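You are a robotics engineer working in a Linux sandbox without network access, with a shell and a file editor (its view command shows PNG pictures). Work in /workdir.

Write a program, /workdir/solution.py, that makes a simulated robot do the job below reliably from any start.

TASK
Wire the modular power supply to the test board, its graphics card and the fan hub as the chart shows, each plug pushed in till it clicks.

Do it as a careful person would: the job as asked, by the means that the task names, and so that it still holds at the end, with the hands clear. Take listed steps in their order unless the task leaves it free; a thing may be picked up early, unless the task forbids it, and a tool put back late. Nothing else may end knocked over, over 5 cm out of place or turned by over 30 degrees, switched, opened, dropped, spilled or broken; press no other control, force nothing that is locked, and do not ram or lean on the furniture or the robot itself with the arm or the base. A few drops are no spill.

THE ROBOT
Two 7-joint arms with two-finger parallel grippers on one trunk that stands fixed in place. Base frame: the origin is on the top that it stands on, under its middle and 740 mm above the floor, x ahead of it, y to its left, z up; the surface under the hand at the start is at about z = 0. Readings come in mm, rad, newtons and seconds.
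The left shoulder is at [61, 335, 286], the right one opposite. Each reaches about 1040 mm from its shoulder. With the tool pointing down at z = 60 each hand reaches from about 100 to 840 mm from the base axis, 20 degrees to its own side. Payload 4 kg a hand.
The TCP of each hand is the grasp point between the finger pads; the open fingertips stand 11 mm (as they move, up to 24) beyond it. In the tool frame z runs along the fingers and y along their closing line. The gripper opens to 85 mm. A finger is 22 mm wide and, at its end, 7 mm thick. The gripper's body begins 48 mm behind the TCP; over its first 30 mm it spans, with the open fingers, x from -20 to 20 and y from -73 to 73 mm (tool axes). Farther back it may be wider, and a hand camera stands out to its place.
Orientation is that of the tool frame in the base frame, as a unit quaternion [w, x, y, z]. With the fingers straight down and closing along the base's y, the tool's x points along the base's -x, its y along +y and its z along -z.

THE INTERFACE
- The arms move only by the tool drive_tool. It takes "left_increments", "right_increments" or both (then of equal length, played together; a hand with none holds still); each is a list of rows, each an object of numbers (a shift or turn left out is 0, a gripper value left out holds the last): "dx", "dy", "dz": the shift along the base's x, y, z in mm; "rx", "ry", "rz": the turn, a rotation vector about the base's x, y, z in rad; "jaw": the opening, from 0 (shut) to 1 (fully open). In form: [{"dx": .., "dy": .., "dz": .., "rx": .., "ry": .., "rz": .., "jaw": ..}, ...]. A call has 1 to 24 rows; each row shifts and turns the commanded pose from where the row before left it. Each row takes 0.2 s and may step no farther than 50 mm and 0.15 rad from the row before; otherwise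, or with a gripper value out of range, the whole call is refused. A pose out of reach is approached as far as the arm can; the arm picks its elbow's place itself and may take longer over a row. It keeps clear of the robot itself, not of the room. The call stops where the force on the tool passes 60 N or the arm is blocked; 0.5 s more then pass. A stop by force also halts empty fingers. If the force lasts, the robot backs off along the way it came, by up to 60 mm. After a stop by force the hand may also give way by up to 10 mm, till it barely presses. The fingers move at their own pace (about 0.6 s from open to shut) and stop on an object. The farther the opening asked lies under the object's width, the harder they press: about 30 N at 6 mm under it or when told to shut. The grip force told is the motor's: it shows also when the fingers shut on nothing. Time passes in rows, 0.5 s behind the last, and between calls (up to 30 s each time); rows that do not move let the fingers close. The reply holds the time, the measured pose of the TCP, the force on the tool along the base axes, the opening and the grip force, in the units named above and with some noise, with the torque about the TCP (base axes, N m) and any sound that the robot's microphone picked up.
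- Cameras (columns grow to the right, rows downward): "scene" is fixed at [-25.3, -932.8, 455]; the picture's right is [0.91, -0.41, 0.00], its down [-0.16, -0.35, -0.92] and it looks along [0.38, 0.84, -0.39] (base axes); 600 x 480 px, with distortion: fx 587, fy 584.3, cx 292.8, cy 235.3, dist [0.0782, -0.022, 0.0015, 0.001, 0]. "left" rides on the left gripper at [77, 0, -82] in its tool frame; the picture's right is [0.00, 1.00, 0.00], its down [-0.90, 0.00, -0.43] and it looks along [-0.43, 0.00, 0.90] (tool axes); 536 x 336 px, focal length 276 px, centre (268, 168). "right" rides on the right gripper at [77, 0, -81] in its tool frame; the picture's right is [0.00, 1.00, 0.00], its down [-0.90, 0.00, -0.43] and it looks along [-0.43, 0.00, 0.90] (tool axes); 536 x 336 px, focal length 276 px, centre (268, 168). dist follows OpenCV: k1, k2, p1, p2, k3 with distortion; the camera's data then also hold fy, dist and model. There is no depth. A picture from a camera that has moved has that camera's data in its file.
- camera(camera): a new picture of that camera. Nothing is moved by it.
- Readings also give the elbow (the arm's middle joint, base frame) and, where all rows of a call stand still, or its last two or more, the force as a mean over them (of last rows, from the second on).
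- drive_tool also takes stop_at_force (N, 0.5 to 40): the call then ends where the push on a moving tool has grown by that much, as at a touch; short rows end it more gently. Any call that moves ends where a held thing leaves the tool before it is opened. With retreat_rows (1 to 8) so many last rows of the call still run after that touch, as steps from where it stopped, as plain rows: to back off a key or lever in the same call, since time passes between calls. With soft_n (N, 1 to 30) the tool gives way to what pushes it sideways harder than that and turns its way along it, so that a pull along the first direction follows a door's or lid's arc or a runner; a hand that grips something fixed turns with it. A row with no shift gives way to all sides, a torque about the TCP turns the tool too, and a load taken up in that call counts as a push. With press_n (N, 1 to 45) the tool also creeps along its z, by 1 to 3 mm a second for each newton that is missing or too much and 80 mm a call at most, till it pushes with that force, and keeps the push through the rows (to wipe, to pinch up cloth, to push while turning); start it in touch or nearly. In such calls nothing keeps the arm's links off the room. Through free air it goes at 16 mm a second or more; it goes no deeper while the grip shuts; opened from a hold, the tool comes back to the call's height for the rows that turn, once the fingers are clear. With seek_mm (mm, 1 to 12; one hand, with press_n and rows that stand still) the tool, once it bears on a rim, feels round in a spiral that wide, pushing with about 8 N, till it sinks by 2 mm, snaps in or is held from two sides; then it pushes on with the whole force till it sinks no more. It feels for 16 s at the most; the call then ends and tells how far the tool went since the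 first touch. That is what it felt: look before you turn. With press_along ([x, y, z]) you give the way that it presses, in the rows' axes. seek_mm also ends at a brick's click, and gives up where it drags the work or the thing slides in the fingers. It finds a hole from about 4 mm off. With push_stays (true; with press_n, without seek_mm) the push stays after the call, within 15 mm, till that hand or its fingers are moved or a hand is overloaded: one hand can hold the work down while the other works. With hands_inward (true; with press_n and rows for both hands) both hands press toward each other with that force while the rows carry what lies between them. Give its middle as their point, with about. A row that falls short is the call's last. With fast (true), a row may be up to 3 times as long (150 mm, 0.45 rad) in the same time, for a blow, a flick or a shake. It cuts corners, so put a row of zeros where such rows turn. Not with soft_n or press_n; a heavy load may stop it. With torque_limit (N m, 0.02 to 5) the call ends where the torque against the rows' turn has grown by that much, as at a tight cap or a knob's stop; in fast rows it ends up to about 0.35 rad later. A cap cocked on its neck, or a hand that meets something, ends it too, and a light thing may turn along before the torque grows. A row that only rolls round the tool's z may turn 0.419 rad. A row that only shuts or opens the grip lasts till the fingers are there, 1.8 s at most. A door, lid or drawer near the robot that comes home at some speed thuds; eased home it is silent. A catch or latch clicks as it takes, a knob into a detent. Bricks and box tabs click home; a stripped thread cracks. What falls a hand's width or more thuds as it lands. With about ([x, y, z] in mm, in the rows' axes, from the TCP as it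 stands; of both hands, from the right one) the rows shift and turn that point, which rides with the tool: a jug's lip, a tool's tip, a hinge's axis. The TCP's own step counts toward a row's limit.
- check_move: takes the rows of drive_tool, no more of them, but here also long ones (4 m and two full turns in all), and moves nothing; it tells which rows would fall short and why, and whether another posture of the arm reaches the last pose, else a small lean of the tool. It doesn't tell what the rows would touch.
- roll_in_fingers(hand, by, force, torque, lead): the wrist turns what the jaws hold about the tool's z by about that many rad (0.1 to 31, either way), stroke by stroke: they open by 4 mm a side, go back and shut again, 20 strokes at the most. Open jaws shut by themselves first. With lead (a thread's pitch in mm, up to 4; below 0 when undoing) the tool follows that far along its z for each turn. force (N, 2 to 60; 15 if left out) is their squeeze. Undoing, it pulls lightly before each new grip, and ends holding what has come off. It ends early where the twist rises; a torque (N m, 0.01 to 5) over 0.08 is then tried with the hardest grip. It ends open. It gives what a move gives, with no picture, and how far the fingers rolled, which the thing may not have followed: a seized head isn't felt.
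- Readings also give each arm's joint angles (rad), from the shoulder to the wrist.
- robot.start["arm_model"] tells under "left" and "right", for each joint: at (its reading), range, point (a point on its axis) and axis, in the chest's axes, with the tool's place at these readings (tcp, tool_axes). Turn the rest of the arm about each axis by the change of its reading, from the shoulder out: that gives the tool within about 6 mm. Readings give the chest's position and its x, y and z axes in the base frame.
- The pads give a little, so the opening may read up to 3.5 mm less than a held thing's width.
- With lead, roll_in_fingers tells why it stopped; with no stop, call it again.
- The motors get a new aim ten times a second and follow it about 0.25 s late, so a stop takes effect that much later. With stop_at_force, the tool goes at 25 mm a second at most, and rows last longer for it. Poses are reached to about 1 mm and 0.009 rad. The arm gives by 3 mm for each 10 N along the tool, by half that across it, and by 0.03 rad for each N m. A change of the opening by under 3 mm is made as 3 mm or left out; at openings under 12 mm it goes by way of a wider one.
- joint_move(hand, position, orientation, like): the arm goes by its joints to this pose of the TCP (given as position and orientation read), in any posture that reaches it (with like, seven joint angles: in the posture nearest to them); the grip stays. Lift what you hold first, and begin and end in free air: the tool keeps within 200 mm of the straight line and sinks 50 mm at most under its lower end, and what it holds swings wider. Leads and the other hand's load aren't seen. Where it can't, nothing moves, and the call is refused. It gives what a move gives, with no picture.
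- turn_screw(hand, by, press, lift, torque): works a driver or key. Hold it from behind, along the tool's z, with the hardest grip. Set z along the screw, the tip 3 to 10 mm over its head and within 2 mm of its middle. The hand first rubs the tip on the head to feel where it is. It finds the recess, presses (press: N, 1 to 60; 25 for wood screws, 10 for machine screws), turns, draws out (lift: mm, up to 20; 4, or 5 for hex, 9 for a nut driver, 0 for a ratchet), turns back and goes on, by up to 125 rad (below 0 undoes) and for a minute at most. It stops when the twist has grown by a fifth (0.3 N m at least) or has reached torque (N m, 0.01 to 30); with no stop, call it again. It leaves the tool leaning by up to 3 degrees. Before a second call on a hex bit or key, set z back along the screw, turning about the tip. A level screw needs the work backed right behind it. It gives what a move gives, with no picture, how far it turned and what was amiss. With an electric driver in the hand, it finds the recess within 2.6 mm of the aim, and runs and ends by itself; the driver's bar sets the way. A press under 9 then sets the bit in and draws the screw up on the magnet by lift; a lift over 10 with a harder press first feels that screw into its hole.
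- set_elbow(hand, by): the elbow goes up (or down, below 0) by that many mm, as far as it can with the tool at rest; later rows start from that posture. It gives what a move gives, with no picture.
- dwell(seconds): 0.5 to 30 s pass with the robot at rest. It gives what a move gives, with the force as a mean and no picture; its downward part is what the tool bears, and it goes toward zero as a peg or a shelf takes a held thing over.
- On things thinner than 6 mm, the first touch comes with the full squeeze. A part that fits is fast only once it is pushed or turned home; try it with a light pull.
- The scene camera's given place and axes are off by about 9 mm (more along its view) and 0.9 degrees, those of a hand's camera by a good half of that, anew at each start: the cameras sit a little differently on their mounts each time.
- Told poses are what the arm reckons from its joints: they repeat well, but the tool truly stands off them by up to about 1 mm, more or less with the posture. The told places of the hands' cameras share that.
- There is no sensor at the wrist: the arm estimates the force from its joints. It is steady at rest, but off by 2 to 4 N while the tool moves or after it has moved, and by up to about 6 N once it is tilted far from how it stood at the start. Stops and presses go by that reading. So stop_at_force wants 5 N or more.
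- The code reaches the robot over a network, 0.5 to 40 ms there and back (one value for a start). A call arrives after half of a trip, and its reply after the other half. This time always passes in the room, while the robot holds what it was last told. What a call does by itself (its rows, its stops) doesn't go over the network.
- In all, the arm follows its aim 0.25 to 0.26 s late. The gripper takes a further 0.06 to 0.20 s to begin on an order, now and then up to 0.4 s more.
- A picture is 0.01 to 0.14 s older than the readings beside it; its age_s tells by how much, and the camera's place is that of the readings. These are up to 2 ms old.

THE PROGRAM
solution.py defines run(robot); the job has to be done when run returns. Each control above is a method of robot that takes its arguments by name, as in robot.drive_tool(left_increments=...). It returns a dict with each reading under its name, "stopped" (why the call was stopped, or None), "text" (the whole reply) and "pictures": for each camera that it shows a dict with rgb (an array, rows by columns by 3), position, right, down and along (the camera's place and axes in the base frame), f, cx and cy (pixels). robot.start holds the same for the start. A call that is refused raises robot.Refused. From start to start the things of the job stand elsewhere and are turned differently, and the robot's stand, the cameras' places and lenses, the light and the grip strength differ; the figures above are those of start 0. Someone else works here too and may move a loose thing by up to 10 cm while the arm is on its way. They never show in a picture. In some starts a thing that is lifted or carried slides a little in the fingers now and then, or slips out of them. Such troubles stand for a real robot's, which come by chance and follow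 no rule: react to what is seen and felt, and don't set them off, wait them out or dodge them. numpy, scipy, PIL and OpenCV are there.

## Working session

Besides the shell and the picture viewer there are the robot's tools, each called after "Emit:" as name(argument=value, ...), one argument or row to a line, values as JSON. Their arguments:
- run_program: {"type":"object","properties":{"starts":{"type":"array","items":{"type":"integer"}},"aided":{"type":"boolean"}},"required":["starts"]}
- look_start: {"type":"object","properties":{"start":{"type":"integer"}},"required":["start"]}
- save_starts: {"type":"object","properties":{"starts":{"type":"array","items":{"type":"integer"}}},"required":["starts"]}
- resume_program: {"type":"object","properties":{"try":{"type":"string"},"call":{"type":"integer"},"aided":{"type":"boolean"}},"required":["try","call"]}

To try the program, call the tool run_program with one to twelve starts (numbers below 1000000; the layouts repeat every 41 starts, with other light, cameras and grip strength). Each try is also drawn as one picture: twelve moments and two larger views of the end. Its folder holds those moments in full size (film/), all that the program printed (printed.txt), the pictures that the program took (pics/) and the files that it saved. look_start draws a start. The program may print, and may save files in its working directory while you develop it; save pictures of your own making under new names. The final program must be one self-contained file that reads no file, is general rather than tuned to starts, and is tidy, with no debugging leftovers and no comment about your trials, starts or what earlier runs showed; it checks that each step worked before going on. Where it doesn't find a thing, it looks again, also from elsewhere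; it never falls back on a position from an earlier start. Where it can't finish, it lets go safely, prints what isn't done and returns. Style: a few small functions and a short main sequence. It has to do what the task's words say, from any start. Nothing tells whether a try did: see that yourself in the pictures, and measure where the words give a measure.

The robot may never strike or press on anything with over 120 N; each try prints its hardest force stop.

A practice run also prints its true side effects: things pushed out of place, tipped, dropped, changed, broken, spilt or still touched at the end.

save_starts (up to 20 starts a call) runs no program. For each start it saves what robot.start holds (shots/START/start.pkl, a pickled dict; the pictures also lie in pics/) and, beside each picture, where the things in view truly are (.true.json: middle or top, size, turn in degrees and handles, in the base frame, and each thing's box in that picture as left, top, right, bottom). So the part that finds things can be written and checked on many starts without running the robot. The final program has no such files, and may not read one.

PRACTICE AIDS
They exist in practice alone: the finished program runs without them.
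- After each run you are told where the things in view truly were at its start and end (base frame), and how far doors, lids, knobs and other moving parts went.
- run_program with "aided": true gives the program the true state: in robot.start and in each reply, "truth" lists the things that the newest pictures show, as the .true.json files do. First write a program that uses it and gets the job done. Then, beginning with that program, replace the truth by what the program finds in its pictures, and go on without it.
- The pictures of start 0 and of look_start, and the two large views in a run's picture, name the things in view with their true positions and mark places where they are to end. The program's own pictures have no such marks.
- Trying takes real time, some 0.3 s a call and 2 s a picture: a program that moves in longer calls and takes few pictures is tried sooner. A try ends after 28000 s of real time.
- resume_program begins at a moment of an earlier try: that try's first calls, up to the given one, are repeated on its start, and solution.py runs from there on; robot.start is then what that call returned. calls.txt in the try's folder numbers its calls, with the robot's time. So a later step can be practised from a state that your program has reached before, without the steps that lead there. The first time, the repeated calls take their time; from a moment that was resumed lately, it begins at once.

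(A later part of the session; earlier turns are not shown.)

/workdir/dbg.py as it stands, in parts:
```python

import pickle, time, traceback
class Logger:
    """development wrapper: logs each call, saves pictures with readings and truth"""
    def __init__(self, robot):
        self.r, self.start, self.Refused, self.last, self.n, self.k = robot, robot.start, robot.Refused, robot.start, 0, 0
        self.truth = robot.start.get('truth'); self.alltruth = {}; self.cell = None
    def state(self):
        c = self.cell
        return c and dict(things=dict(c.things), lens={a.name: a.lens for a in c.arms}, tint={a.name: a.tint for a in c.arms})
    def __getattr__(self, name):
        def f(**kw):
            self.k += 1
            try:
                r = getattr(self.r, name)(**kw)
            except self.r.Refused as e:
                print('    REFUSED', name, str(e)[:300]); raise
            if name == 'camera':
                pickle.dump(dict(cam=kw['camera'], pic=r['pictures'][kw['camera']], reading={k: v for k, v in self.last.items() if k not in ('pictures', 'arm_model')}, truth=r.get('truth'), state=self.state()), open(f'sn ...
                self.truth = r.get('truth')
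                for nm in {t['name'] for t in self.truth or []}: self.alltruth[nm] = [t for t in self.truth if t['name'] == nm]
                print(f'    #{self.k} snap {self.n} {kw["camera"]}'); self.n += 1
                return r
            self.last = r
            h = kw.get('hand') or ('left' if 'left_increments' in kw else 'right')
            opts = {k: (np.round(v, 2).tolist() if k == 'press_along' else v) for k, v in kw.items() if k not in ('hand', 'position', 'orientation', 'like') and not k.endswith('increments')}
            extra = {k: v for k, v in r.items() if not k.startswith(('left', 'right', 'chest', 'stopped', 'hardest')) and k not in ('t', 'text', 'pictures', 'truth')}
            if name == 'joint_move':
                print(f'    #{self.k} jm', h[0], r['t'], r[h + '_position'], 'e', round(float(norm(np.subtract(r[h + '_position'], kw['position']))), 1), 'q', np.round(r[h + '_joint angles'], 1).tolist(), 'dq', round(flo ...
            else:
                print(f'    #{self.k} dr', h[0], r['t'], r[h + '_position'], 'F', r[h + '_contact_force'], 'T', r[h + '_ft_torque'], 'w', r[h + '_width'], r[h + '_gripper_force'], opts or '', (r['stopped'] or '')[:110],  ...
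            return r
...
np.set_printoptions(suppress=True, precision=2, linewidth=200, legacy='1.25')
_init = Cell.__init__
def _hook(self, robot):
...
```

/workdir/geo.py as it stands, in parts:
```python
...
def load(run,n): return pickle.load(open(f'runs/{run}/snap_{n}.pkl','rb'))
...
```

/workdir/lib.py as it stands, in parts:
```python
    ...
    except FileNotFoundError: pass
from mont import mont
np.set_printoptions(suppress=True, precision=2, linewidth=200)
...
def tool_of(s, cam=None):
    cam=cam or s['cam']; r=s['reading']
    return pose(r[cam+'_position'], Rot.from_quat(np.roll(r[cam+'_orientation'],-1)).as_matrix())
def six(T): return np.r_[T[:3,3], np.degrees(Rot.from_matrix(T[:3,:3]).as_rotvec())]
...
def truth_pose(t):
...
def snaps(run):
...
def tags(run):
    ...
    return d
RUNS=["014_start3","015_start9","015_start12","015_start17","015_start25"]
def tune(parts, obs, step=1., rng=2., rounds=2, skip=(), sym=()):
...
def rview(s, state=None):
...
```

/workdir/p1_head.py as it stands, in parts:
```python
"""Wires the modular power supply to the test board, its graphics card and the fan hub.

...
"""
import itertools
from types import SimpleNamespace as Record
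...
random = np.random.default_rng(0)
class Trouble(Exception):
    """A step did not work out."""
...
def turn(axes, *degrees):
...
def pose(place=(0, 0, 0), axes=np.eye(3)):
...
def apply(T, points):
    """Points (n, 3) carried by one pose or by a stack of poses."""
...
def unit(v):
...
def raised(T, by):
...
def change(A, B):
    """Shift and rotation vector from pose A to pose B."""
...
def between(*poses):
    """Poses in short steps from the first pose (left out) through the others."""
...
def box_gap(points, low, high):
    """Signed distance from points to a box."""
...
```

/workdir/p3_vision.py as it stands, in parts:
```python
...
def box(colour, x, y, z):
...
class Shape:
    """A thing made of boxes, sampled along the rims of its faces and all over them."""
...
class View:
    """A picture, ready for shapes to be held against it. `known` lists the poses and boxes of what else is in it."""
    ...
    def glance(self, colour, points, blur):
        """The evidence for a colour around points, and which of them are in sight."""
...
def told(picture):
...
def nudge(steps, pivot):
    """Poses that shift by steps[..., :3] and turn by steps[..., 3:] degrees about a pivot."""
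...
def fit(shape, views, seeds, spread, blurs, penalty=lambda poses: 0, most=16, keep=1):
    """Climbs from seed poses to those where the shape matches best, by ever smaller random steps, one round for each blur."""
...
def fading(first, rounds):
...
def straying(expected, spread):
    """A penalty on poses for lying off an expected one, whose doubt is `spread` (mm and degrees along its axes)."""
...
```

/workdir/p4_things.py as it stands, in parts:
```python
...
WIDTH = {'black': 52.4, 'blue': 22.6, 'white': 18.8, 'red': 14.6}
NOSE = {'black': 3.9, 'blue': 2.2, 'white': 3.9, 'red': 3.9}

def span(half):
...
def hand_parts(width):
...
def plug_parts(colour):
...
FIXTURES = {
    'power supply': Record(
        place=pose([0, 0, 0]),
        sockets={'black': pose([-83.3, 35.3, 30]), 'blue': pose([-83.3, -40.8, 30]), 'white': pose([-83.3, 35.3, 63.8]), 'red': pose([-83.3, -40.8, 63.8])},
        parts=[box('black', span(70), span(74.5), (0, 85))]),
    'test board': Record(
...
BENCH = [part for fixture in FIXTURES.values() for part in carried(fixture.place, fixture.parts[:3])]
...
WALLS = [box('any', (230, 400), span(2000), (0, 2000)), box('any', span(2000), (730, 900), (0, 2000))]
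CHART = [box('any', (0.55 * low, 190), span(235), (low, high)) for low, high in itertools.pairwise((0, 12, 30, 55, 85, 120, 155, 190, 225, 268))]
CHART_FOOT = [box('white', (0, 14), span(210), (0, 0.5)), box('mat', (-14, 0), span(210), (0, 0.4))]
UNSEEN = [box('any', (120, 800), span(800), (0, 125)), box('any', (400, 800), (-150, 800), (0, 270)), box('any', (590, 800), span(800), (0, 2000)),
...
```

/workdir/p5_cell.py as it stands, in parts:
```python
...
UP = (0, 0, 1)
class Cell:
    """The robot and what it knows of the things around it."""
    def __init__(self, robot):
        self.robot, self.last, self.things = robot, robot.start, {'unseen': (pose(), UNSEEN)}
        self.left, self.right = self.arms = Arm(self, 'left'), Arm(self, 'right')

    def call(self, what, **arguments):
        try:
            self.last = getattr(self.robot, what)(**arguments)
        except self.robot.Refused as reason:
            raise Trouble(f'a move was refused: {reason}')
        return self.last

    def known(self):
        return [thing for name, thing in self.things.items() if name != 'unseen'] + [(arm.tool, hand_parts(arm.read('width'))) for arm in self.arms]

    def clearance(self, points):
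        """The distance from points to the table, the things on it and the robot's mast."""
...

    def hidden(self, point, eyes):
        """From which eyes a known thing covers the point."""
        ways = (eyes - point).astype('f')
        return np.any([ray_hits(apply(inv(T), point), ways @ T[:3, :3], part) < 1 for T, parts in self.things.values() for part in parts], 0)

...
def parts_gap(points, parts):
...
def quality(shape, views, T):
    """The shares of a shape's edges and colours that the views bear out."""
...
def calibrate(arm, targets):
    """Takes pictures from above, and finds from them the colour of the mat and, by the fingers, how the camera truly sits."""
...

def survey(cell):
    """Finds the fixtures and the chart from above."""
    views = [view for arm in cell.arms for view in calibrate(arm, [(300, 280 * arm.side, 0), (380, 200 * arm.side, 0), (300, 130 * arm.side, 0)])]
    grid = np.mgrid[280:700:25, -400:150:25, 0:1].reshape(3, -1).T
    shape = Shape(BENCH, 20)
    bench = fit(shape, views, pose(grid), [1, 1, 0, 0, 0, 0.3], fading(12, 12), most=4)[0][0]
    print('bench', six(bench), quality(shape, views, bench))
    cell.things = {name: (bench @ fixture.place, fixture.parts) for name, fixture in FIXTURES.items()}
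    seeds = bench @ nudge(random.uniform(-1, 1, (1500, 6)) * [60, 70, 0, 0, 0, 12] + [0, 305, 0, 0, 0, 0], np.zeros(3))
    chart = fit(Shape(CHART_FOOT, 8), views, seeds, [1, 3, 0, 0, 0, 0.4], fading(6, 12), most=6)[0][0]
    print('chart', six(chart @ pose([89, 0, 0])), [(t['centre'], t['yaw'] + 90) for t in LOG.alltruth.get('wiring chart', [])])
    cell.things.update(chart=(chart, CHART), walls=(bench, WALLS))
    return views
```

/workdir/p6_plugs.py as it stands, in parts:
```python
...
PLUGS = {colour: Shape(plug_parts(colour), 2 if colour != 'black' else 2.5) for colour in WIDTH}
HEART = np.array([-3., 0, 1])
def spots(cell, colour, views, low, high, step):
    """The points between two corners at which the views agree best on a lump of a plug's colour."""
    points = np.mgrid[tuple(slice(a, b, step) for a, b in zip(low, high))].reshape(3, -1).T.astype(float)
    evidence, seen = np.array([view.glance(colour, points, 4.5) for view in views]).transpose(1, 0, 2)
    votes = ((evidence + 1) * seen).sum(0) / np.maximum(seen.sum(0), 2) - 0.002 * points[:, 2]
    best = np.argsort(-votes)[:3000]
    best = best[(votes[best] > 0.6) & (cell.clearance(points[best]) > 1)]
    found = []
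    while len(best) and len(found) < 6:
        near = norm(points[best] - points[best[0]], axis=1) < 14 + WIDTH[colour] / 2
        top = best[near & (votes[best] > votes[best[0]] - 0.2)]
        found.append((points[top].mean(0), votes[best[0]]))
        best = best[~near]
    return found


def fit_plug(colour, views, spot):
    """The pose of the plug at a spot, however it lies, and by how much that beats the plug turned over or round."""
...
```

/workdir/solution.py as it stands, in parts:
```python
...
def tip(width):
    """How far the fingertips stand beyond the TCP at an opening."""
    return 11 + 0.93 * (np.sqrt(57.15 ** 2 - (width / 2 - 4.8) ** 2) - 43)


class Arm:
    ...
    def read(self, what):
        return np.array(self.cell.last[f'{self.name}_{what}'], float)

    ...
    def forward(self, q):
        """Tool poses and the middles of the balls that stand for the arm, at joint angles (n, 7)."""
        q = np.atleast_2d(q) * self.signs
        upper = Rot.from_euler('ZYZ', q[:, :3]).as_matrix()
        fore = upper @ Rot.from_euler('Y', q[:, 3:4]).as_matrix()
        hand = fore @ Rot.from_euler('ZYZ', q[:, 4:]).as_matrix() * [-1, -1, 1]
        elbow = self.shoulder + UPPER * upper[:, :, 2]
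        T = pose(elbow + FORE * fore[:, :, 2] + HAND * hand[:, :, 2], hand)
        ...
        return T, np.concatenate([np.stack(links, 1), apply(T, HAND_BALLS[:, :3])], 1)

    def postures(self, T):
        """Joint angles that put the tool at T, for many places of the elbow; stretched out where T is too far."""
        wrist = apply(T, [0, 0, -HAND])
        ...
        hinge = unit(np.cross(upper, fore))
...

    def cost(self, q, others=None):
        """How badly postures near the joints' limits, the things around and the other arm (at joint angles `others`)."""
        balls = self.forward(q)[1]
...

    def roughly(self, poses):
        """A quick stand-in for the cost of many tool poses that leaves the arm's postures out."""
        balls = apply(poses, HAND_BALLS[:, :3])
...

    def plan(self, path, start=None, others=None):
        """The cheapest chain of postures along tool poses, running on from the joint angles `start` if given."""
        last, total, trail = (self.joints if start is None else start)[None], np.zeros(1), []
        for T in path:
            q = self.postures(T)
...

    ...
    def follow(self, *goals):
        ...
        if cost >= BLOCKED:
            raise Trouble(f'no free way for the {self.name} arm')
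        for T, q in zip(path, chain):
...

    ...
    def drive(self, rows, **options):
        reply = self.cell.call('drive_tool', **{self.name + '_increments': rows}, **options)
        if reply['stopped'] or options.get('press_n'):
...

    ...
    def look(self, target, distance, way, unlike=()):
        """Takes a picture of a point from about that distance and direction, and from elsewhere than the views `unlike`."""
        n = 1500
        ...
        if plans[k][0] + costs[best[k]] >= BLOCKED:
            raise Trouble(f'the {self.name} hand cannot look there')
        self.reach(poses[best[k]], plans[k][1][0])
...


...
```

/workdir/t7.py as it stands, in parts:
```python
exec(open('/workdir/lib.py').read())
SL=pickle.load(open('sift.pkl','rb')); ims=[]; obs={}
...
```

```bash
cd /workdir && grep -l leant runs/01[45]*/log.txt; cat > p2_arm.py <<'E'


# ---------------------------------------------------------------- arms

LIMITS = np.array([[-3.05, 3.05], [-2.19, 2.19], [-3.05, 3.05], [0.04, 2.53], [-3.05, 3.05], [-2.04, 2.04], [-3.05, 3.05]])
UPPER, FORE, HAND = 421.0, 314.5, 309.5
HAND_BALLS = np.array([[0, 0, -70, 25], [0, 48, -66, 20], [0, -48, -66, 20], [0, 32, -34, 17], [0, -32, -34, 17], [0, 0, -110, 40],
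                       [0, 0, -160, 46], [0, 0, -230, 46], [0, 0, -310, 55], [83, 0, -94, 20], [55, 25, -160, 22], [55, -25, -160, 22]], float)
RADII = np.r_[55, 55, 60, 70, 50, 45, HAND_BALLS[:, 3]]
FINGERTIPS = np.array([[0, 46, 8], [0, -46, 8], [0, 0, 20]], float)
BLOCKED = 100


def tip(width):
    """How far the fingertips stand beyond the TCP at an opening."""
    return 11.1 + 0.93 * (np.sqrt(57.15 ** 2 - (width / 2 - 4.8) ** 2) - 43)


def crowding(gaps, wanted):
    """A cost for gaps that are smaller than wanted, and a far higher one for overlaps."""
    return 6 * np.clip(1 - gaps / wanted, 0, 1) ** 2 + BLOCKED * (gaps < 0) * (1 - gaps / 20)


class Arm:
    def __init__(self, cell, name):
        self.cell, self.name = cell, name
        self.side = 1 if name == 'left' else -1
        self.shoulder = np.array([60., 330 * self.side, 286])
        self.signs = np.array([-self.side, 1, self.side, 1, self.side, 1, self.side])
        self.lens, self.tint, self.rest = inv(self.tool) @ told(cell.last['pictures'][name]), np.zeros(2), self.joints

    def read(self, what):
        return np.array(self.cell.last[f'{self.name}_{what}'], float)

    @property
    def tool(self):
        return pose(self.read('position'), Rot.from_quat(np.roll(self.read('orientation'), -1)).as_matrix())

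    @property
    def joints(self):
        return self.read('joint angles')

    @property
    def other(self):
        return self.cell.right if self.side > 0 else self.cell.left

    def forward(self, q):
        """Tool poses and the middles of the balls that stand for the arm, at joint angles (n, 7)."""
        q = np.atleast_2d(q) * self.signs
        upper = Rot.from_euler('ZYZ', q[:, :3]).as_matrix()
        fore = upper @ Rot.from_euler('Y', q[:, 3:4]).as_matrix()
        hand = fore @ Rot.from_euler('ZYZ', q[:, 4:]).as_matrix() * [-1, -1, 1]
        elbow = self.shoulder + UPPER * upper[:, :, 2]
        T = pose(elbow + FORE * fore[:, :, 2] + HAND * hand[:, :, 2], hand)
        links = [self.shoulder + k * UPPER * upper[:, :, 2] for k in (0.3, 0.55, 0.8, 1)] + [elbow + k * FORE * fore[:, :, 2] for k in (0.3, 0.65)]
        return T, np.concatenate([np.stack(links, 1), apply(T, HAND_BALLS[:, :3])], 1)

    def postures(self, T):
        """Joint angles that put the tool at T, for many places of the elbow; stretched out where T is too far."""
        wrist = apply(T, [0, 0, -HAND])
        way, reach = unit(wrist - self.shoulder), np.clip(norm(wrist - self.shoulder), 150, UPPER + FORE - 0.01)
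        near = (UPPER ** 2 - FORE ** 2 + reach ** 2) / (2 * reach)
        up, swing = unit([0, 0, 1.] - way * way[2]), np.radians(np.arange(-80, 81, 8))[:, None]
        elbow = near * way + np.sqrt(max(UPPER ** 2 - near ** 2, 1)) * (np.cos(swing) * up + np.sin(swing) * np.cross(way, up))
        upper, fore = unit(elbow), unit(reach * way - elbow)
        hinge = unit(np.cross(upper, fore))
        first = Rot.from_matrix(np.stack([np.cross(hinge, upper), hinge, upper], -1)).as_euler('ZYZ')
        last = Rot.from_matrix(np.stack([np.cross(hinge, fore), hinge, fore], 1) @ T[:3, :3] * [-1, -1, 1]).as_euler('ZYZ')
        bend = np.arccos(np.clip((upper * fore).sum(1), -1, 1))
        both = lambda angles: (angles, angles * [1, -1, 1] + [np.pi, 0, np.pi])
        q = np.vstack([np.c_[a, bend, b] for a in both(first) for b in both(last)]) * self.signs
        return (q + np.pi) % (2 * np.pi) - np.pi

    def cost(self, q, others=None):
        """How badly postures near the joints' limits, the things around and the other arm (at joint angles `others`)."""
        balls = self.forward(q)[1]
        room = np.minimum(q - LIMITS[:, 0], LIMITS[:, 1] - q)
        cost = crowding(room - 0.06, 0.25).sum(1) + BLOCKED * (q[:, 3] < 0.3) + (707 - balls[:, 3, 2]) / 400
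        gaps = self.cell.clearance(balls)
        gaps[:, 5:] = np.minimum(gaps[:, 5:], box_gap(balls[:, 5:], self.shoulder - [20, 20, 286], self.shoulder + 20) - 45)
        there = self.other.forward(self.other.joints if others is None else others)[1][0]
        gaps = np.minimum(gaps, (norm(balls[:, :, None] - there, axis=-1) - RADII).min(2)) - RADII
        return cost + crowding(gaps, np.where(RADII > 44, 60, 20)).sum(1)

    def roughly(self, poses):
        """A quick stand-in for the cost of many tool poses that leaves the arm's postures out."""
        balls = apply(poses, HAND_BALLS[:, :3])
        way = balls[:, 8] - self.shoulder
        return (crowding(230 - np.abs(norm(way, axis=1) - 490), 60) + crowding(self.cell.clearance(balls) - HAND_BALLS[:, 3], 20).sum(1)
                + 4 * np.clip(-(unit(unit(way) - [0, 0, 1.5]) * poses[:, :3, 2]).sum(1), 0, 1))

    def plan(self, path, start=None, others=(None,)):
        """The cheapest chain of postures along tool poses, running on from the joint angles `start` if given.

        `others` tells where the other arm stands at each pose; its last entry holds for the remaining ones."""
        last, total, trail = (self.joints if start is None else start)[None], np.zeros(1), []
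        for k, T in enumerate(path):
            q = self.postures(T)
            jump = np.abs(q[:, None] - last[None])
            through = total + 0.3 * (jump ** 2).sum(2) + (0 if start is None and not trail else BLOCKED * (jump.max(2) > 1.3))
            trail.append((q, through.argmin(1)))
            cost = self.cost(q, others[min(k, len(others) - 1)])
            total, last = through.min(1) + np.where(cost < BLOCKED, cost / np.sqrt(len(path)), cost), q
        k, chain = total.argmin(), []
        for q, back in reversed(trail):
            chain.insert(0, q[k])
            k = back[k]
        return total.min(), chain

    def move_joints(self, T, q):
        try:
            reply = self.cell.call('joint_move', hand=self.name, position=T[:3, 3].tolist(), like=q.tolist(),
                                   orientation=np.roll(Rot.from_matrix(T[:3, :3]).as_quat(), 1).tolist())
        except Trouble:
            if norm(change(self.tool, T)[0]) > 200:
                raise
            reply = self.shift(T)
        if reply['stopped']:
            raise Trouble(reply['stopped'])

    def follow(self, *goals, then=()):
        """Moves the tool along straight lines through the goals, in postures from which the poses `then` can follow."""
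        path = between(self.tool, *goals)
        cost, chain = self.plan(path + list(then), self.joints)
        if cost >= BLOCKED:
            raise Trouble(f'no free way for the {self.name} arm')
        for T, q in zip(path, chain):
            self.move_joints(T, q)

    def reach(self, goal, q):
        """Brings the empty hand to a goal and posture by any free way."""
        def costs(postures):
            tips = self.cell.clearance(apply(self.forward(postures)[0], FINGERTIPS)).min(1)
            return self.cost(postures) + 20 * np.clip(1 - tips / 110, 0, 2) ** 2 + BLOCKED * (tips < 10)
        way, share = np.linspace(self.joints, q, 4), np.linspace(0, 1, 14)[1:, None, None]
        ends = costs(way[[0, 3]]).max()
        for tries, doubt in enumerate((0.1, 0.4, 0.3, 0.15, 0.8, 0.5, 0.3, 0.2, 1.2, 0.8, 0.5, 0.3, 0.2, 0.1)):
            ways = way + random.normal(size=(50, 4, 7)) * np.linspace(0, doubt, 50)[:, None, None] * [[0], [1], [1], [0]]
            legs = np.diff(ways, axis=1)
            along = costs((ways[:, None, :-1] + legs[:, None] * share).reshape(-1, 7)).reshape(len(ways), -1)
            best = np.argmin(along.mean(1) + along.max(1) / 4 + 2 * norm(legs, axis=2).sum(1))
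            way = ways[best]
            if along[best].max() < ends + 4 + 3 * tries:
                break
        else:
            raise Trouble(f'no free way for the {self.name} arm')
        straight = np.abs(way - np.linspace(way[0], q, 4)).max() < 0.1
        for a, b in itertools.pairwise(way[[0, 3]] if straight else way):
            for step in np.linspace(a, b, int(np.abs(b - a).max() / 0.7) + 2)[1:]:
                self.move_joints(goal if np.allclose(step, q) else self.forward(step)[0][0], step)

    def retire(self):
        if np.abs(self.joints - self.rest).max() > 0.25:
            self.reach(self.forward(self.rest)[0][0], self.rest)

    def drive(self, rows, **options):
        return self.cell.call('drive_tool', **{self.name + '_increments': rows}, **options)

    def shift(self, goal, step=25., **options):
        """A short straight move."""
        move, spin = change(self.tool, goal)
        n = int(np.clip(np.ceil(max(norm(move) / step, norm(spin) / 0.1)), 1, 24))
        return self.drive([dict(zip(('dx', 'dy', 'dz', 'rx', 'ry', 'rz'), (np.r_[move, spin] / n).tolist()))] * n, **options)

    def jaws(self, width):
        self.drive([{'jaw': float(np.clip(width / 85, 0, 1))}])
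        return float(self.read('width'))

    def see(self):
        picture = self.cell.robot.camera(camera=self.name)['pictures'][self.name]
        return View(picture, self.tool @ self.lens, self.tint, self.cell.known())

    def look(self, target, distance, way, unlike=()):
        """Takes a picture of a point from about that distance and direction, and from elsewhere than the views `unlike`."""
        n, way = 1500, unit(np.array(way, float))
        ways = unit(way + random.normal(size=(n, 3)) * np.linspace(0, 0.7, n)[:, None])
        eyes = target + ways * distance * random.uniform(1, 1.3, (n, 1))
        right = unit(np.cross(random.normal(size=(n, 3)), ways))
        poses = pose(eyes, np.stack([right, np.cross(right, ways), -ways], -1) @ turn('x', -6)) @ inv(self.lens)
        costs = 10 * norm(ways - way, axis=1) + 10 * norm(eyes - target, axis=1) / distance + norm(poses - self.tool, axis=1)[:, :2].sum(1)
        costs += BLOCKED * (self.cell.clearance(apply(poses, FINGERTIPS)).min(1) < 35) + 30 * self.cell.hidden(target, eyes, self.other)
        for view in unlike:
            costs += 20 * np.clip(1 - norm(ways - unit(view.camera[:3, 3] - target), axis=1) / 0.7, 0, 1)
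        options = [(costs[k], poses[k], *self.plan([poses[k]])) for k in np.argsort(costs + self.roughly(poses))[:50]]
        for cost, T, effort, (q,) in sorted(options, key=lambda option: option[0] + option[2])[:4]:
            if cost + effort < BLOCKED:
                with suppress(Trouble):
                    self.reach(T, q)
                    return self.see()
        raise Trouble(f'the {self.name} hand cannot look there')
E
sed -i 's/^import itertools/import itertools\nfrom contextlib import suppress/' p1_head.py
cat >> p1_head.py <<'E'


def angle(A, B):
    """The angles between the axes of poses, in rad."""
    return np.arccos(np.clip(((A[..., :3, :3] * B[..., :3, :3]).sum((-1, -2)) - 1) / 2, -1, 1))


def ahead(by):
    return pose([by, 0, 0])
E
python3 - <<'E'
s=open('/workdir/p4_things.py').read()
a=s.index("CHART = ["); b=s.index("CHART_FOOT")
s=s[:a]+"CHART, CHART_LEAN = [box('any', (0, 100), span(235), (0, 305))], pose(axes=turn('y', 29))\n"+s[b:]
s=s.replace("NOSE = {","LEAD = {'black': 335, 'blue': 335, 'white': 430, 'red': 430}\nNOSE = {")
open('/workdir/p4_things.py','w').write(s)
s=open('/workdir/p5_cell.py').read()
s=s.replace("""        self.left, self.right = self.arms""","""        self.seated, self.sounds = {}, []
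        self.left, self.right = self.arms""")
s=s.replace("""        return self.last

    def known(self):
        return [thing for name, thing in self.things.items() if name != 'unseen'] + [(arm.tool, hand_parts(arm.read('width'))) for arm in self.arms]
""","""        self.sounds.append(str(self.last.get('heard', '')))
        return self.last

    def heard(self, sound):
        return any(sound in sounds for sounds in self.sounds)

    def known(self, arms=None):
        hands = [(arm.tool, hand_parts(arm.read('width'))) for arm in arms or self.arms]
        return [thing for name, thing in self.things.items() if name != 'unseen'] + hands
""")
s=s.replace("def hidden(self, point, eyes):","def hidden(self, point, eyes, arm):").replace("a known thing covers the point","a known thing or the arm's hand covers the point").replace("< 1 for T, parts in self.things.values() for part","< 1 for T, parts in self.known([arm]) for part")
a=s.index("def survey(")
s=s[:a]+'''def survey(cell):
    """Finds the fixtures and the chart from above, and gives each arm a place to wait at."""
    views = [view for arm in cell.arms for view in calibrate(arm, [(300, 130 * arm.side, 0), (380, 220 * arm.side, 0), (300, 330 * arm.side, 0)])]
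    shape, grid = Shape(BENCH, 20), np.mgrid[280:700:25, -400:150:25, 0:1].reshape(3, -1).T
    bench = fit(shape, views, pose(grid), [1, 1, 0, 0, 0, 0.3], fading(12, 12), most=4)[0][0]
    print('bench', six(bench), np.round(quality(shape, views, bench), 2))  # dbg
    if quality(shape, views, bench)[1] < 0.2:
        raise Trouble('the power supply and the test board were not found')
    seeds = bench @ nudge(random.uniform(-1, 1, (1500, 6)) * [60, 70, 0, 0, 0, 12] + [0, 305, 0, 0, 0, 0], np.zeros(3))
    chart = fit(Shape(CHART_FOOT, 8), views, seeds, [1, 3, 0, 0, 0, 0.4], fading(6, 12), most=6)[0][0]
    cell.things = {name: (bench @ fixture.place, fixture.parts) for name, fixture in FIXTURES.items()}
    cell.things.update(chart=(chart @ CHART_LEAN, CHART), walls=(bench, WALLS))
    for arm in cell.arms:
        waits = [arm.plan([pose([260, y * arm.side, 340], turn('ZY', 0, 180))]) for y in (300, 350, 400)]
        arm.rest = min(waits, key=lambda wait: wait[0])[1][0]
        arm.retire()


def measure_fixture(arm, name, socket):
    """Looks at a fixture from close by a socket and corrects its pose."""
    T, parts = arm.cell.things[name]
    shape, way = Shape(parts, 2 if name == 'fan hub' else 5), unit(UP - 1.3 * socket[:3, 0])
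    views = [arm.look(socket[:3, 3], 170, way + [0, side, 0]) for side in (-0.35, 0.35)]
    for view in views:
        view.behind[:] = -1
        view.depth[view.depth > 135] = 1e4
    seeds = T @ nudge(random.normal(size=(100, 6)) * [4, 4, 0, 0, 0, 0.5], np.zeros(3))
    found = fit(shape, views, seeds, [1, 1, 0, 0, 0, 0.3], fading(2, 14), straying(T, [4, 4, 1, 1, 1, 0.4]), most=4)[0][0]
    print(' fixture', name, six(found), six(inv(T) @ found), np.round(quality(shape, views, found), 2))  # dbg
    arm.cell.things[name] = found, parts
'''
open('/workdir/p5_cell.py','w').write(s)
s=open('/workdir/p6_plugs.py').read()
s=s.replace("- 0.002 * points[:, 2]","- 0.004 * points[:, 2]")
s=s.replace("found.append((points[top].mean(0), votes[best[0]]))","found.append(points[top].mean(0))")
s+='''

def plugs_near(arm, colour, spot):
    """Looks closely at a spot. Returns the poses of the plugs there and the views."""
    views, found = [arm.look(spot, 165, (-0.3, 0.3 * arm.side, 1))], []
    views.append(arm.look(spot, 165, UP, views))
    for point in spots(arm.cell, colour, views, np.maximum(spot - [80, 80, 40], [-1e3, -1e3, 4]), spot + [80, 80, 30], 3)[:3]:
        P, lead = fit_plug(colour, views, point)
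        edges, colours = quality(PLUGS[colour], views, P)
        note('plug', colour, P, round(lead, 2), round(edges, 2), round(colours, 2))  # dbg
        if edges > 0.15 and colours > 0.45 and all(norm(change(P, other)[0]) > 12 for other in found):
            found.append(P)
    return found, views


def find_plugs(cell, colour, near):
    """Searches for loose plugs of a colour, around a point first and then over the whole table."""
    views = []
    for middle in (near, near + random.normal(size=3) * [60, 60, 0], (300, -330, 0), (300, 330, 0), (330, 0, 0)):
        arm = cell.left if middle[1] > 0 else cell.right
        arm.other.retire()
        views = views[-4:] + [arm.look(np.array(middle), 370, (0, 0.3 * side, 1)) for side in (arm.side, -arm.side)]
        for spot in spots(cell, colour, views, (90, -650, 6), (640, 650, 130), 5)[:2]:
            note('spot', colour, pose(spot))  # dbg
            with suppress(Trouble):
                arm = cell.left if spot[1] > 0 else cell.right
                arm.other.retire()
                found, close = plugs_near(arm, colour, spot)
                if found:
                    return found, close
    raise Trouble(f'no loose {colour} plug was found')


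def refit(colour, views, P, doubt):
    """The pose of a plug that is expected at P, give or take `doubt`."""
    shape, doubt = PLUGS[colour], np.array(doubt, float)
    seeds = P @ nudge(random.normal(size=(300, 6)) * doubt * np.linspace(0, 1.5, 300)[:, None], HEART)
    found = fit(shape, views, seeds, np.minimum(doubt, [1, 1, 1, 4, 4, 3]), fading(1.2, 14), straying(P, doubt), most=8)[0][0]
    edges, colours = quality(shape, views, found)
    note('refit', colour, found, six(inv(P) @ found), round(edges, 2), round(colours, 2))  # dbg
    return found, edges > 0.12 and colours > 0
'''
open('/workdir/p6_plugs.py','w').write(s)
E
cat > p7_plan.py <<'E'


# ---------------------------------------------------------------- choosing grips and ways

PLAY = 7
HALF_TURN = pose(axes=turn('z', 180))


def finger_points(width):
    """Points on the fingers, both shut on that width and open around it."""
    pad = [(x, y, z) for x in (-11, -5.5, 0, 5.5, 11) for y in (0.5, PLAY + 7) for z in (0, 7, 16, 27)]
    link = [(x * side, PLAY + y, z) for side in (-1, 1) for x, y, z in ((8, 15, 9), (8, 15, 22), (14, 22, 38), (14, 0, 38), (14, 24, 52))]
    return np.array([(x, side * (width / 2 + y), tip(width) - z) for x, y, z in pad + link for side in (-1, 1)])


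def grip_table(colour):
    """Tool poses in a plug's frame that hold it by the sides of its body, by the sides of its nose, or by nose and latch."""
    half, nose, table = WIDTH[colour] / 2, NOSE[colour], []
    kinds = ((False, (-13, 0), 5, 2 * half, pose()), (True, (2, 9.5), nose, 2 * half - 2.8, pose()),
             (True, (2, 9.5), min(half - 1.4, 8), 9 + nose, pose([0, 0, (9 - nose) / 2], turn('x', 90))))
    for (by_nose, (rear, front), high, width, plane), lean in itertools.product(kinds, range(-180, 180, 10)):
        face = np.mgrid[rear + 0.25:front:0.5, 0:1, -high + 0.25:high:0.5].reshape(3, -1).T
        body = np.mgrid[-28:2.1:1, 0:1, -high - 1:high + 1.1:1].reshape(3, -1).T
        for aside, deep in itertools.product(np.arange(-10.5, 11, 1.5), np.arange(0, 10, 1.0)):
            G = ahead((rear + front) / 2) @ pose(axes=turn('YX', -lean, 180)) @ pose([aside, 0, deep - tip(width)])
            under = lambda points, rim: ((np.abs((local := apply(inv(G), points))[:, 0]) < 11 - rim) & (local[:, 2] < tip(width) - rim)).sum() / 4
            area = under(face, 0.6)
            if area > 15 and not (by_nose and under(body, 0)):
                table.append(Record(pose=plane @ G, width=width, by_nose=by_nose, way=(width, lean), weak=40 / np.sqrt(area) + abs(aside) / 20))
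    return table


GRIPS = {colour: grip_table(colour) for colour in WIDTH}


def grip_costs(cell, grips, P):
    """How badly each grip points or crowds the things around a plug at P."""
    tools, costs = P @ np.array([grip.pose for grip in grips]), np.full(len(grips), float(BLOCKED))
    for width in {grip.width for grip in grips}:
        some = (tools[:, 2, 2] < -0.3) & [grip.width == width for grip in grips]
        gaps = cell.clearance(apply(tools[some], finger_points(width))).min(1)
        costs[some] = crowding(gaps - 0.4, 4) / 3 + BLOCKED * (gaps < 0.4) + 3 * (1 + tools[some, 2, 2])
    return costs


def best_grips(cell, grips, *poses):
    """For each direction the grip that does best at all these poses of the plug, with the camera on either side."""
    costs, best = sum(grip_costs(cell, grips, P) for P in poses) + [grip.weak for grip in grips], {}
    for k in np.argsort(costs)[:(costs < BLOCKED).sum()]:
        best.setdefault(grips[k].way, k)
    return [Record(**{**vars(grips[k]), 'pose': grips[k].pose @ side, 'cost': costs[k]}) for k in list(best.values())[:7] for side in (pose(), HALF_TURN)]


def squared(P):
    """A plug's pose as level jaws would roll it."""
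    roll = np.degrees(np.arctan2(P[2, 1], P[2, 2]))
    return P if abs(P[2, 0]) > 0.85 else P @ pose(axes=turn('x', np.round(roll / 90) * 90 - roll))


def route(cell, start, goal):
    """Plug poses from a start to a goal, over the things between them."""
    for height in range(55, 220, 25):
        a, b = (raised(P, max(0, height - P[2, 3])) for P in (start, goal))
        if cell.clearance(np.linspace(a[:3, 3], b[:3, 3], 20)).min() > 45:
            break
    return [P for P, after in ((a, start), (b, goal)) if P[2, 3] > after[2, 3] + 5] + [goal]


def approach(cell, P, socket):
    return route(cell, P, socket @ ahead(-45)) + [socket]


def strain(job, poses):
    """A cost for plug poses that would pull at the lead's other end."""
    if job.anchor is None:
        return np.zeros(len(poses))
    return crowding(LEAD[job.colour] - 70 - norm(apply(poses, [-55., 0, 0]) - apply(job.anchor, [-55., 0, 0]), axis=-1), 80)


def clash(first, second):
    """Whether two hands with these grips on one plug would touch."""
    balls = [apply(grip.pose, HAND_BALLS[:, :3]) for grip in (first, second)]
    fingers = apply(inv(first.pose) @ second.pose, finger_points(second.width))
    return ((norm(balls[0][:, None] - balls[1], axis=-1) - HAND_BALLS[:, 3:] - HAND_BALLS[:, 3]).min() < 3
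            or min(parts_gap(fingers, hand_parts(first.width + play)).min() for play in (0, 2 * PLAY)) < 1.5)


def standoff(tool):
    """Where a hand waits before it takes a plug from the other one."""
    return tool @ pose([22, 0, -60])


def plan_direct(job, arm, grip, P, q):
    """The cost of taking the held plug from P straight into the socket."""
    cost = grip_costs(arm.cell, [grip], job.socket @ ahead(-3))[0]
    if grip.by_nose or cost >= BLOCKED:
        return BLOCKED
    return cost + arm.plan(between(*(np.array([P] + approach(arm.cell, P, job.socket)) @ grip.pose)), q, [arm.other.rest])[0]


def plan_handover(job, giver, grip, P, q, tries):
    """The best place and grip for the other hand to take the plug over and bring it to the socket."""
    cell, taker, n = giver.cell, giver.other, 6000
    takes = [take for take in job.takes if not clash(grip, take)]
    best = Record(cost=BLOCKED)
    if not takes:
        return best
    which, rolls = random.integers(len(takes), size=n), 90 * random.integers(4, size=n) + 12 * random.normal(size=n)
    places = pose((P[:3, 3] + job.socket[:3, 3]) / 2 * [1, 1, 0] + random.uniform([-160, -200, 90], [100, 200, 190], (n, 3)),
                  turn('ZYX', random.uniform(0, 360, n), random.uniform(-45, 100, n), rolls))
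    gives, tools = places @ grip.pose, places @ np.array([take.pose for take in takes])[which]
    costs = (np.array([take.cost for take in takes])[which] + 2 * (angle(places, P) + angle(places, job.socket)) + strain(job, places)
             + sum(norm(places[:, :3, 3] - T[:3, 3], axis=1) for T in (P, job.socket)) / 100
             + 8 * (np.maximum(gives[:, 2, 2] + 0.7, 0) + np.maximum(tools[:, 2, 2] + 0.7, 0) + np.abs(tools[:, 2, 1])) + 6 * (tools[:, 2, 0] < 0))
    few = np.argsort(costs)[:500]
    costs[few] += crowding(cell.clearance(places[few, :3, 3]) - 45, 40)
    for k in few[np.argsort(costs[few] + giver.roughly(gives[few]) + taker.roughly(standoff(tools[few])))[:tries]]:
        cost, chain = giver.plan(between(*(np.array([P] + route(cell, P, places[k])) @ grip.pose)), q, [taker.rest])
        if costs[k] + cost < best.cost:
            path = [standoff(tools[k]), tools[k]] + between(*(np.array([places[k]] + approach(cell, places[k], job.socket)) @ takes[which[k]].pose))
            more, postures = taker.plan(path, None, [chain[-1], chain[-1], giver.rest])
            if costs[k] + cost + more < best.cost:
                best = Record(cost=costs[k] + cost + more, place=places[k], take=takes[which[k]], posture=postures[0])
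    return best


def clutter(views, tool, width):
    """The share of the fingertips' landing places that something loose lies on."""
    points = apply(tool, [(x, side * (width / 2 + y), tip(width)) for x in (-10, -5, 0, 5, 10) for y in (4, 9, 14) for side in (-1, 1)])
    evidence, seen = np.array([view.glance('wire', points, 0) for view in views]).transpose(1, 0, 2)
    return np.clip(np.where(seen, evidence, 0.3).min(0), 0, 1).mean()


def plan_pick(cell, job, plugs, views):
    """Which plug to take, with which hand, grip and posture."""
    options = []
    for P in map(squared, plugs):
        grips = (best_grips(cell, [grip for grip in GRIPS[job.colour] if not grip.by_nose], P, job.socket)
                 + best_grips(cell, [grip for grip in GRIPS[job.colour] if grip.by_nose], P))
        for grip, arm in itertools.product(grips, cell.arms):
            tool = P @ grip.pose
            path = [tool @ pose([0, 0, -60]), tool]
            onward = job.socket if not grip.by_nose else raised(P, 80)
            effort, chain = arm.plan(path + between(tool, onward @ grip.pose), None, [arm.other.rest])
            cost = grip.cost + 40 * clutter(views, tool, grip.width) + norm(change(P, job.socket)[0]) / 15
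            options.append(Record(cost=cost, effort=effort, arm=arm, grip=grip, plug=P, postures=chain))
    best = Record(total=3 * BLOCKED)
    for by_nose, arm in itertools.product((False, True), cell.arms):
        some = [option for option in options if option.effort < BLOCKED and option.grip.by_nose == by_nose and option.arm is arm]
        for option in sorted(some, key=lambda option: option.cost + option.effort)[:5]:
            if option.cost + 15 * by_nose < best.total:
                start = (job, arm, option.grip, option.plug, option.postures[1])
                option.total = option.cost + option.effort / 2 + (plan_handover(*start, 5).cost if by_nose else plan_direct(*start))
                print('  option', arm.name, option.grip.way, option.grip.pose[:3, 0].round(1), round(option.cost, 1), round(option.effort, 1), round(option.total, 1))  # dbg
                best = min(best, option, key=lambda option: option.total)
    if best.total >= 3 * BLOCKED:
        raise Trouble(f'no hand can get at the {job.colour} plug')
    return best
E
cat > p8_act.py <<'E'


# ---------------------------------------------------------------- handling plugs

IN_HAND = [2.5, 1, 2.5, 2, 10, 2]


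def close_on(arm, grip):
    if not -4 < arm.jaws(0) - grip.width < 2:
        arm.jaws(grip.width + 2 * PLAY)
        raise Trouble('the jaws missed the plug')


def check_hold(arm, grip):
    if abs(arm.read('width') - grip.width) > 4:
        raise Trouble('the plug slipped out of the fingers')


def pick(cell, job):
    """Finds a loose plug of the job's lead and takes it. Returns the arm and its grip."""
    choice = plan_pick(cell, job, *find_plugs(cell, job.colour, job.near))
    arm, grip = choice.arm, choice.grip
    job.near = choice.plug[:3, 3]
    arm.other.retire()
    arm.jaws(grip.width + 2 * PLAY)
    arm.reach(choice.plug @ grip.pose @ pose([0, 0, -60]), choice.postures[0])
    arm.shift(choice.plug @ grip.pose @ pose([0, 0, -30]))
    P, seen = refit(job.colour, [arm.see()], choice.plug, [0.8, 0.8, 0.4, 3, 2, 2])
    if not seen:
        raise Trouble('the plug is no longer there')
    tool = pose(P[:3, 3], choice.plug[:3, :3]) @ grip.pose
    arm.shift(tool @ pose([0, 0, -15]))
    arm.shift(tool, 3, stop_at_force=8)
    close_on(arm, grip)
    grip.pose = inv(tool @ inv(grip.pose)) @ arm.tool
    arm.shift(raised(arm.tool, 25))
    return arm, grip


def held(arm, grip):
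    return arm.tool @ inv(grip.pose)


def gauge(job, arm, grip, views):
    """Corrects the grip by how the plug is seen to sit in the fingers."""
    check_hold(arm, grip)
    doubt = IN_HAND if abs(grip.pose[1, 1]) > 0.7 else np.array(IN_HAND)[[0, 2, 1, 3, 5, 4]]
    P, seen = refit(job.colour, views, held(arm, grip), doubt)
    grip.pose = inv(P) @ arm.tool


def hand_over(job, giver, grip):
    """Passes the plug to the other hand. Returns that arm and its grip."""
    cell, taker = giver.cell, giver.other
    plan = plan_handover(job, giver, grip, held(giver, grip), giver.joints, 30)
    if plan.cost >= BLOCKED:
        raise Trouble('the hands cannot meet')
    print(' handover', round(plan.cost), six(plan.place), plan.take.way, plan.take.pose[:3, 0].round(1))  # dbg
    take = Record(**vars(plan.take))
    giver.follow(*(np.array(route(cell, held(giver, grip), plan.place)) @ grip.pose))
    taker.jaws(take.width + 3 * PLAY)
    taker.reach(standoff(plan.place @ take.pose), plan.posture)
    gauge(job, giver, grip, [giver.see(), taker.see()])
    giver.shift(plan.place @ grip.pose)
    taker.shift(plan.place @ take.pose @ pose([0, 0, -22]))
    gauge(job, giver, grip, [giver.see(), taker.see()])
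    P = held(giver, grip)
    taker.shift(P @ take.pose, 3, stop_at_force=8)
    close_on(taker, take)
    take.pose = inv(P) @ taker.tool
    giver.jaws(grip.width + 2 * PLAY)
    giver.shift(P @ ahead(12) @ grip.pose @ pose([0, 0, -20]))
    giver.shift(giver.tool @ pose([0, 0, -60]))
    giver.retire()
    return taker, take


def unload(arm, idle):
    """Gives way until the hand bears no more than `idle`."""
    for _ in range(8):
        force = arm.read('contact_force') - idle
        if norm(force) < 4:
            break
        arm.drive([dict(zip(('dx', 'dy', 'dz'), (0.4 * force).tolist()))])


def press(arm, socket, forces, **options):
    """Pushes into the socket ever harder, until the click."""
    for force in forces:
        if not arm.cell.heard('snap'):
            arm.drive([{}] * 5, press_n=force, press_along=socket[:3, 0].tolist(), **options)


def push_from_behind(job, arm, grip):
    """Pushes a plug that sticks in its socket home, with the jaws closed behind its body."""
    tool = arm.tool
    back = pose(-15 * job.socket[:3, 0]) @ tool
    arm.shift(pose(-10 * job.socket[:3, 0]) @ back)
    arm.jaws(max(grip.width - 16, 8))
    idle = arm.read('contact_force')
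    arm.shift(tool, 2, stop_at_force=6)
    press(arm, job.socket, (20, 30, 38, 45))
    unload(arm, idle)


def insert(job, arm, grip):
    """Brings the held plug before its socket, lines it up and pushes it in till it clicks."""
    cell, socket = arm.cell, job.socket
    *way, _ = np.array(approach(cell, held(arm, grip), socket)) @ grip.pose
    arm.follow(*way, then=[socket @ grip.pose])
    check_hold(arm, grip)
    views = [arm.see()]
    with suppress(Trouble):
        side = socket[:3, 1] * np.sign(socket[:3, 1] @ (arm.other.shoulder - socket[:3, 3]))
        views.append(arm.other.look(apply(held(arm, grip), [6., 0, 0]), 190, side + 0.6 * socket[:3, 2] + [0, 0, 0.5], views))
    gauge(job, arm, grip, views)
    depth = lambda: (inv(socket) @ held(arm, grip))[0, 3] + 9.5
    for _ in range(2):
        arm.shift(socket @ ahead(-14) @ grip.pose)
    cell.sounds.clear()
    idle = arm.read('contact_force')
    note('ready', job.colour, held(arm, grip), LOG.refresh(arm.name))  # dbg
    arm.shift(socket @ ahead(1) @ grip.pose, 1, stop_at_force=6)
    print(' touch depth', depth().round(1))  # dbg
    press(arm, socket, (12,))
    print(' depth', depth().round(1))  # dbg
    if depth() < 2:
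        press(arm, socket, (14,), seek_mm=4)
        print(' seek depth', depth().round(1))  # dbg
    press(arm, socket, (18, 23))
    print(' depth', depth().round(1))  # dbg
    unload(arm, idle)
    inside = depth() > 1.5
    if cell.heard('snap') or inside:
        arm.jaws(grip.width + 2 * PLAY)
    if inside and not cell.heard('snap'):
        push_from_behind(job, arm, grip)
        arm.jaws(grip.width + 2 * PLAY)
    if not cell.heard('snap'):
        raise Trouble('the plug did not click')
    arm.shift(arm.tool @ pose([0, 0, -70]))


def connect(cell, colour, fixture):
    measure_fixture(cell.left if fixture == 'test board' and colour != 'black' else cell.right, fixture, cell.socket(fixture, colour))
    socket = cell.socket(fixture, colour)
    anchor = next((T for (_, other), T in cell.seated.items() if other == colour), None)
    job = Record(colour=colour, socket=socket, anchor=anchor, near=cell.near[colour],
                 takes=best_grips(cell, [grip for grip in GRIPS[colour] if not grip.by_nose], socket))
    arm, grip = pick(cell, job)
    cell.near[colour] = (job.near + socket[:3, 3]) / 2 * [1, 1, 0]
    gauge(job, arm, grip, [arm.see()])
    if plan_direct(job, arm, grip, held(arm, grip), arm.joints) >= BLOCKED:
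        arm, grip = hand_over(job, arm, grip)
    insert(job, arm, grip)
    cell.seated[fixture, colour] = socket
    cell.things[fixture, colour] = socket, plug_parts(colour)
    print('seated', colour, fixture, cell.last['t'])  # dbg


def run(robot):
    cell = Cell(robot)
    survey(cell)
    cell.near = {colour: np.array([330., 300 * side, 0]) for colour, side in zip(WIDTH, (-1, -1, 1, 1))}
    for colour, fixture in (('black', 'power supply'), ('black', 'test board'), ('blue', 'power supply'), ('blue', 'fan hub'),
                            ('white', 'test board'), ('white', 'power supply'), ('red', 'test board'), ('red', 'power supply')):
        connect(cell, colour, fixture)
E
python3 - <<'E'
s=open('/workdir/dbg.py').read()
s=s.replace("_init = Cell.__init__","""def note(what, colour, P, *more):
    ts = [t for t in LOG.truth or [] if t['name'].startswith(colour) and 'plug' in t['name']]
    c = apply(P, [-9., 0, 2]); txt = ''
    if ts:
        t = min(ts, key=lambda t: norm(c - t['centre']))
        txt = f"| truth-est {((t['centre'] - c) @ P[:3, :3]).round(1)} yaw {t['yaw'] + 90} tilt {t['tilt']} z {t['foot_top_z']}"
    ypr = Rot.from_matrix(P[:3, :3]).as_euler('ZYX', degrees=True).round().astype(int)
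    print(' ', what, colour, P[:3, 3].round(1), ypr, *more, txt)
    LOG.notes.append((LOG.n - 1, what, colour, P)); pickle.dump(LOG.notes, open('notes.pkl', 'wb'))
_init = Cell.__init__""")
s=s.replace("self.cell = None","self.cell = None; self.notes = []")
s=s.replace("    def state(self):","    def refresh(self, cam):\n        self.camera(camera=cam); return ''\n    def state(self):")
s=s.replace("import pickle, time, traceback","import pickle, time, traceback, warnings\nwarnings.filterwarnings('ignore')")
open('/workdir/dbg.py','w').write(s)
E
echo './mk.sh p1_head.py p2_arm.py p3_vision.py p4_things.py p5_cell.py p6_plugs.py p7_plan.py p8_act.py "$@" dbg.py' > b.sh; chmod +x b.sh; ./b.sh
cat > t8.py <<'E'
import time; t=time.time()
exec(open('/workdir/solution.py').read()); print('load',time.time()-t,{c:len(g) for c,g in GRIPS.items()})
exec(open('/workdir/lib.py').read().split("from mont")[1].split('\n',1)[1].replace('def six','def six_'))
import glob
run='015_start17'; A=snaps(run); st=A[-1]['state']
class Rb: start=pickle.load(open('shots/17/start.pkl','rb'))
LOG=Record(truth=None,notes=[],n=0)
cell=Cell(Rb); th=st['things']
cell.things={n:(th[n][0],f.parts) for n,f in FIXTURES.items()}; cell.things.update(chart=(th['chart'][0]@CHART_LEAN,CHART),walls=th['walls'])
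for arm in cell.arms:
    waits = [arm.plan([pose([260, y * arm.side, 340], turn('ZY', 0, 180))]) for y in (300, 350, 400)]
    arm.rest = min(waits, key=lambda wait: wait[0])[1][0]; print(arm.rest,[w[0] for w in waits]); cell.last[arm.name+'_joint angles']=arm.rest
tg=tags(run)
for colour,fixture in (('black', 'power supply'), ('black', 'test board'), ('blue', 'fan hub'),('white', 'test board'), ('white', 'power supply'), ('red', 'test board')):
    socket=cell.socket(fixture,colour); t=time.time()
    job=Record(colour=colour,socket=socket,anchor=None,takes=best_grips(cell,[g for g in GRIPS[colour] if not g.by_nose],socket))
    print(colour,fixture,[(g.way[1],round(g.cost,1),apply(g.pose,[0,0,tip(g.width)]).round(1)[[0,2]].tolist()) for g in job.takes[::2]])
    V=[rview(A[n],st) for n in tg[colour][:2]]
    P=[truth_pose(t) for t in A[tg[colour][0]]['truth'] if t['name'].startswith(colour)]
    b=plan_pick(cell,job,P[:1],V); print('->',b.arm.name,b.grip.way,apply(b.grip.pose,[0,0,tip(b.grip.width)]).round(1),time.time()-t)
    if b.grip.by_nose:
        h=plan_handover(job,b.arm,b.grip,b.plug,b.postures[1],30); print('   ',h.cost,h.place[:3,3],Rot.from_matrix(h.place[:3,:3]).as_euler('ZYX',degrees=True),h.take.way,h.take.pose[:3,0],time.time()-t)
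E
python3 t8.py 2>&1 | grep -v "  option" | tail -40
```

```text
load 3.0763471126556396 {'black': 6505, 'blue': 6372, 'white': 6505, 'red': 6552}
[ 0.83 -0.31  0.46  1.97  0.14  1.45  2.73] [0.9193305679026856, 2.2460754870370314, 5.250841264042393]
[ 0.83 -0.31  0.46  1.97  0.14  1.45  2.73] [0.44180361573116766, 0.7266685493298217, 0.9874799777113097]
black power supply [(0, 4.7, [-14.0, -7.0]), (-10, 4.8, [-15.1, -5.6]), (10, 4.9, [-12.3, -10.2]), (20, 5.5, [-13.2, -7.8]), (30, 5.9, [-12.3, -8.0]), (40, 6.3, [-11.5, -8.1]), (50, 6.5, [-5.7, -0.6])]
-> right (52.4, 0) [-14.  -0.  -2.] 1.2876091003417969
black test board [(90, 4.3, [-3.5, -0.0]), (100, 4.6, [-4.5, 0.3]), (80, 4.6, [-4.5, -0.3]), (110, 5.0, [-4.6, 0.7]), (70, 5.0, [-4.6, -0.7]), (120, 5.5, [-5.6, 0.5]), (60, 5.5, [-5.6, -0.5])]
-> left (52.4, 70) [-1.5 -0.   7.8] 1.8259525299072266
blue fan hub [(90, 4.3, [-3.5, -0.0]), (80, 4.5, [-3.3, 1.0]), (100, 4.5, [-3.3, -1.0]), (110, 4.9, [-3.6, -2.1]), (70, 4.9, [-3.6, 2.1]), (60, 5.2, [-5.5, -2.3]), (120, 5.2, [-5.5, 2.3])]
-> right (19.8, 10) [15.1 -0.  -1.4] 1.980668306350708
    20.575920494445572 [ 360.33 -169.97  130.21] [-88.62  69.7   -2.39] (22.6, 110) [-0.34  0.    0.94] 2.801147222518921
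white test board [(70, 5.0, [-5.1, -2.1]), (80, 5.3, [-6.3, -4.6]), (60, 5.5, [-5.6, -0.5]), (90, 5.9, [-6.5, 0.0]), (50, 6.2, [-5.7, -0.6]), (100, 6.5, [-3.1, 9.7]), (40, 6.7, [-11.5, -8.1])]
-> left (16.0, 0) [13.2 -0.  -3. ] 2.6187548637390137
    19.73519201341381 [427.32 208.64 113.78] [36.67 45.64 -7.82] (18.8, 90) [0. 0. 1.] 3.2218899726867676
white power supply [(0, 4.7, [-14.0, -8.0]), (-10, 4.8, [-15.1, -5.6]), (10, 4.9, [-12.3, -10.2]), (-20, 5.2, [-15.6, -3.1]), (20, 5.5, [-13.2, -7.8]), (-30, 5.7, [-15.5, -0.6]), (30, 5.9, [-12.3, -8.0])]
-> left (18.8, 0) [-14.  -0.  -2.] 1.5580151081085205
red test board [(90, 4.3, [-3.5, -0.0]), (80, 4.6, [-4.5, -0.3]), (100, 4.6, [-4.5, 0.3]), (70, 5.0, [-4.6, -0.7]), (110, 5.0, [-4.6, 0.7]), (60, 5.5, [-5.6, -0.5]), (120, 5.5, [-5.6, 0.5])]
-> left (11.8, 10) [15.1 -0.  -1.4] 2.4273624420166016
    18.716471196117848 [480.51 146.64 175.84] [116.08  48.53   0.77] (14.6, 90) [0. 0. 1.] 3.2273919582366943
```

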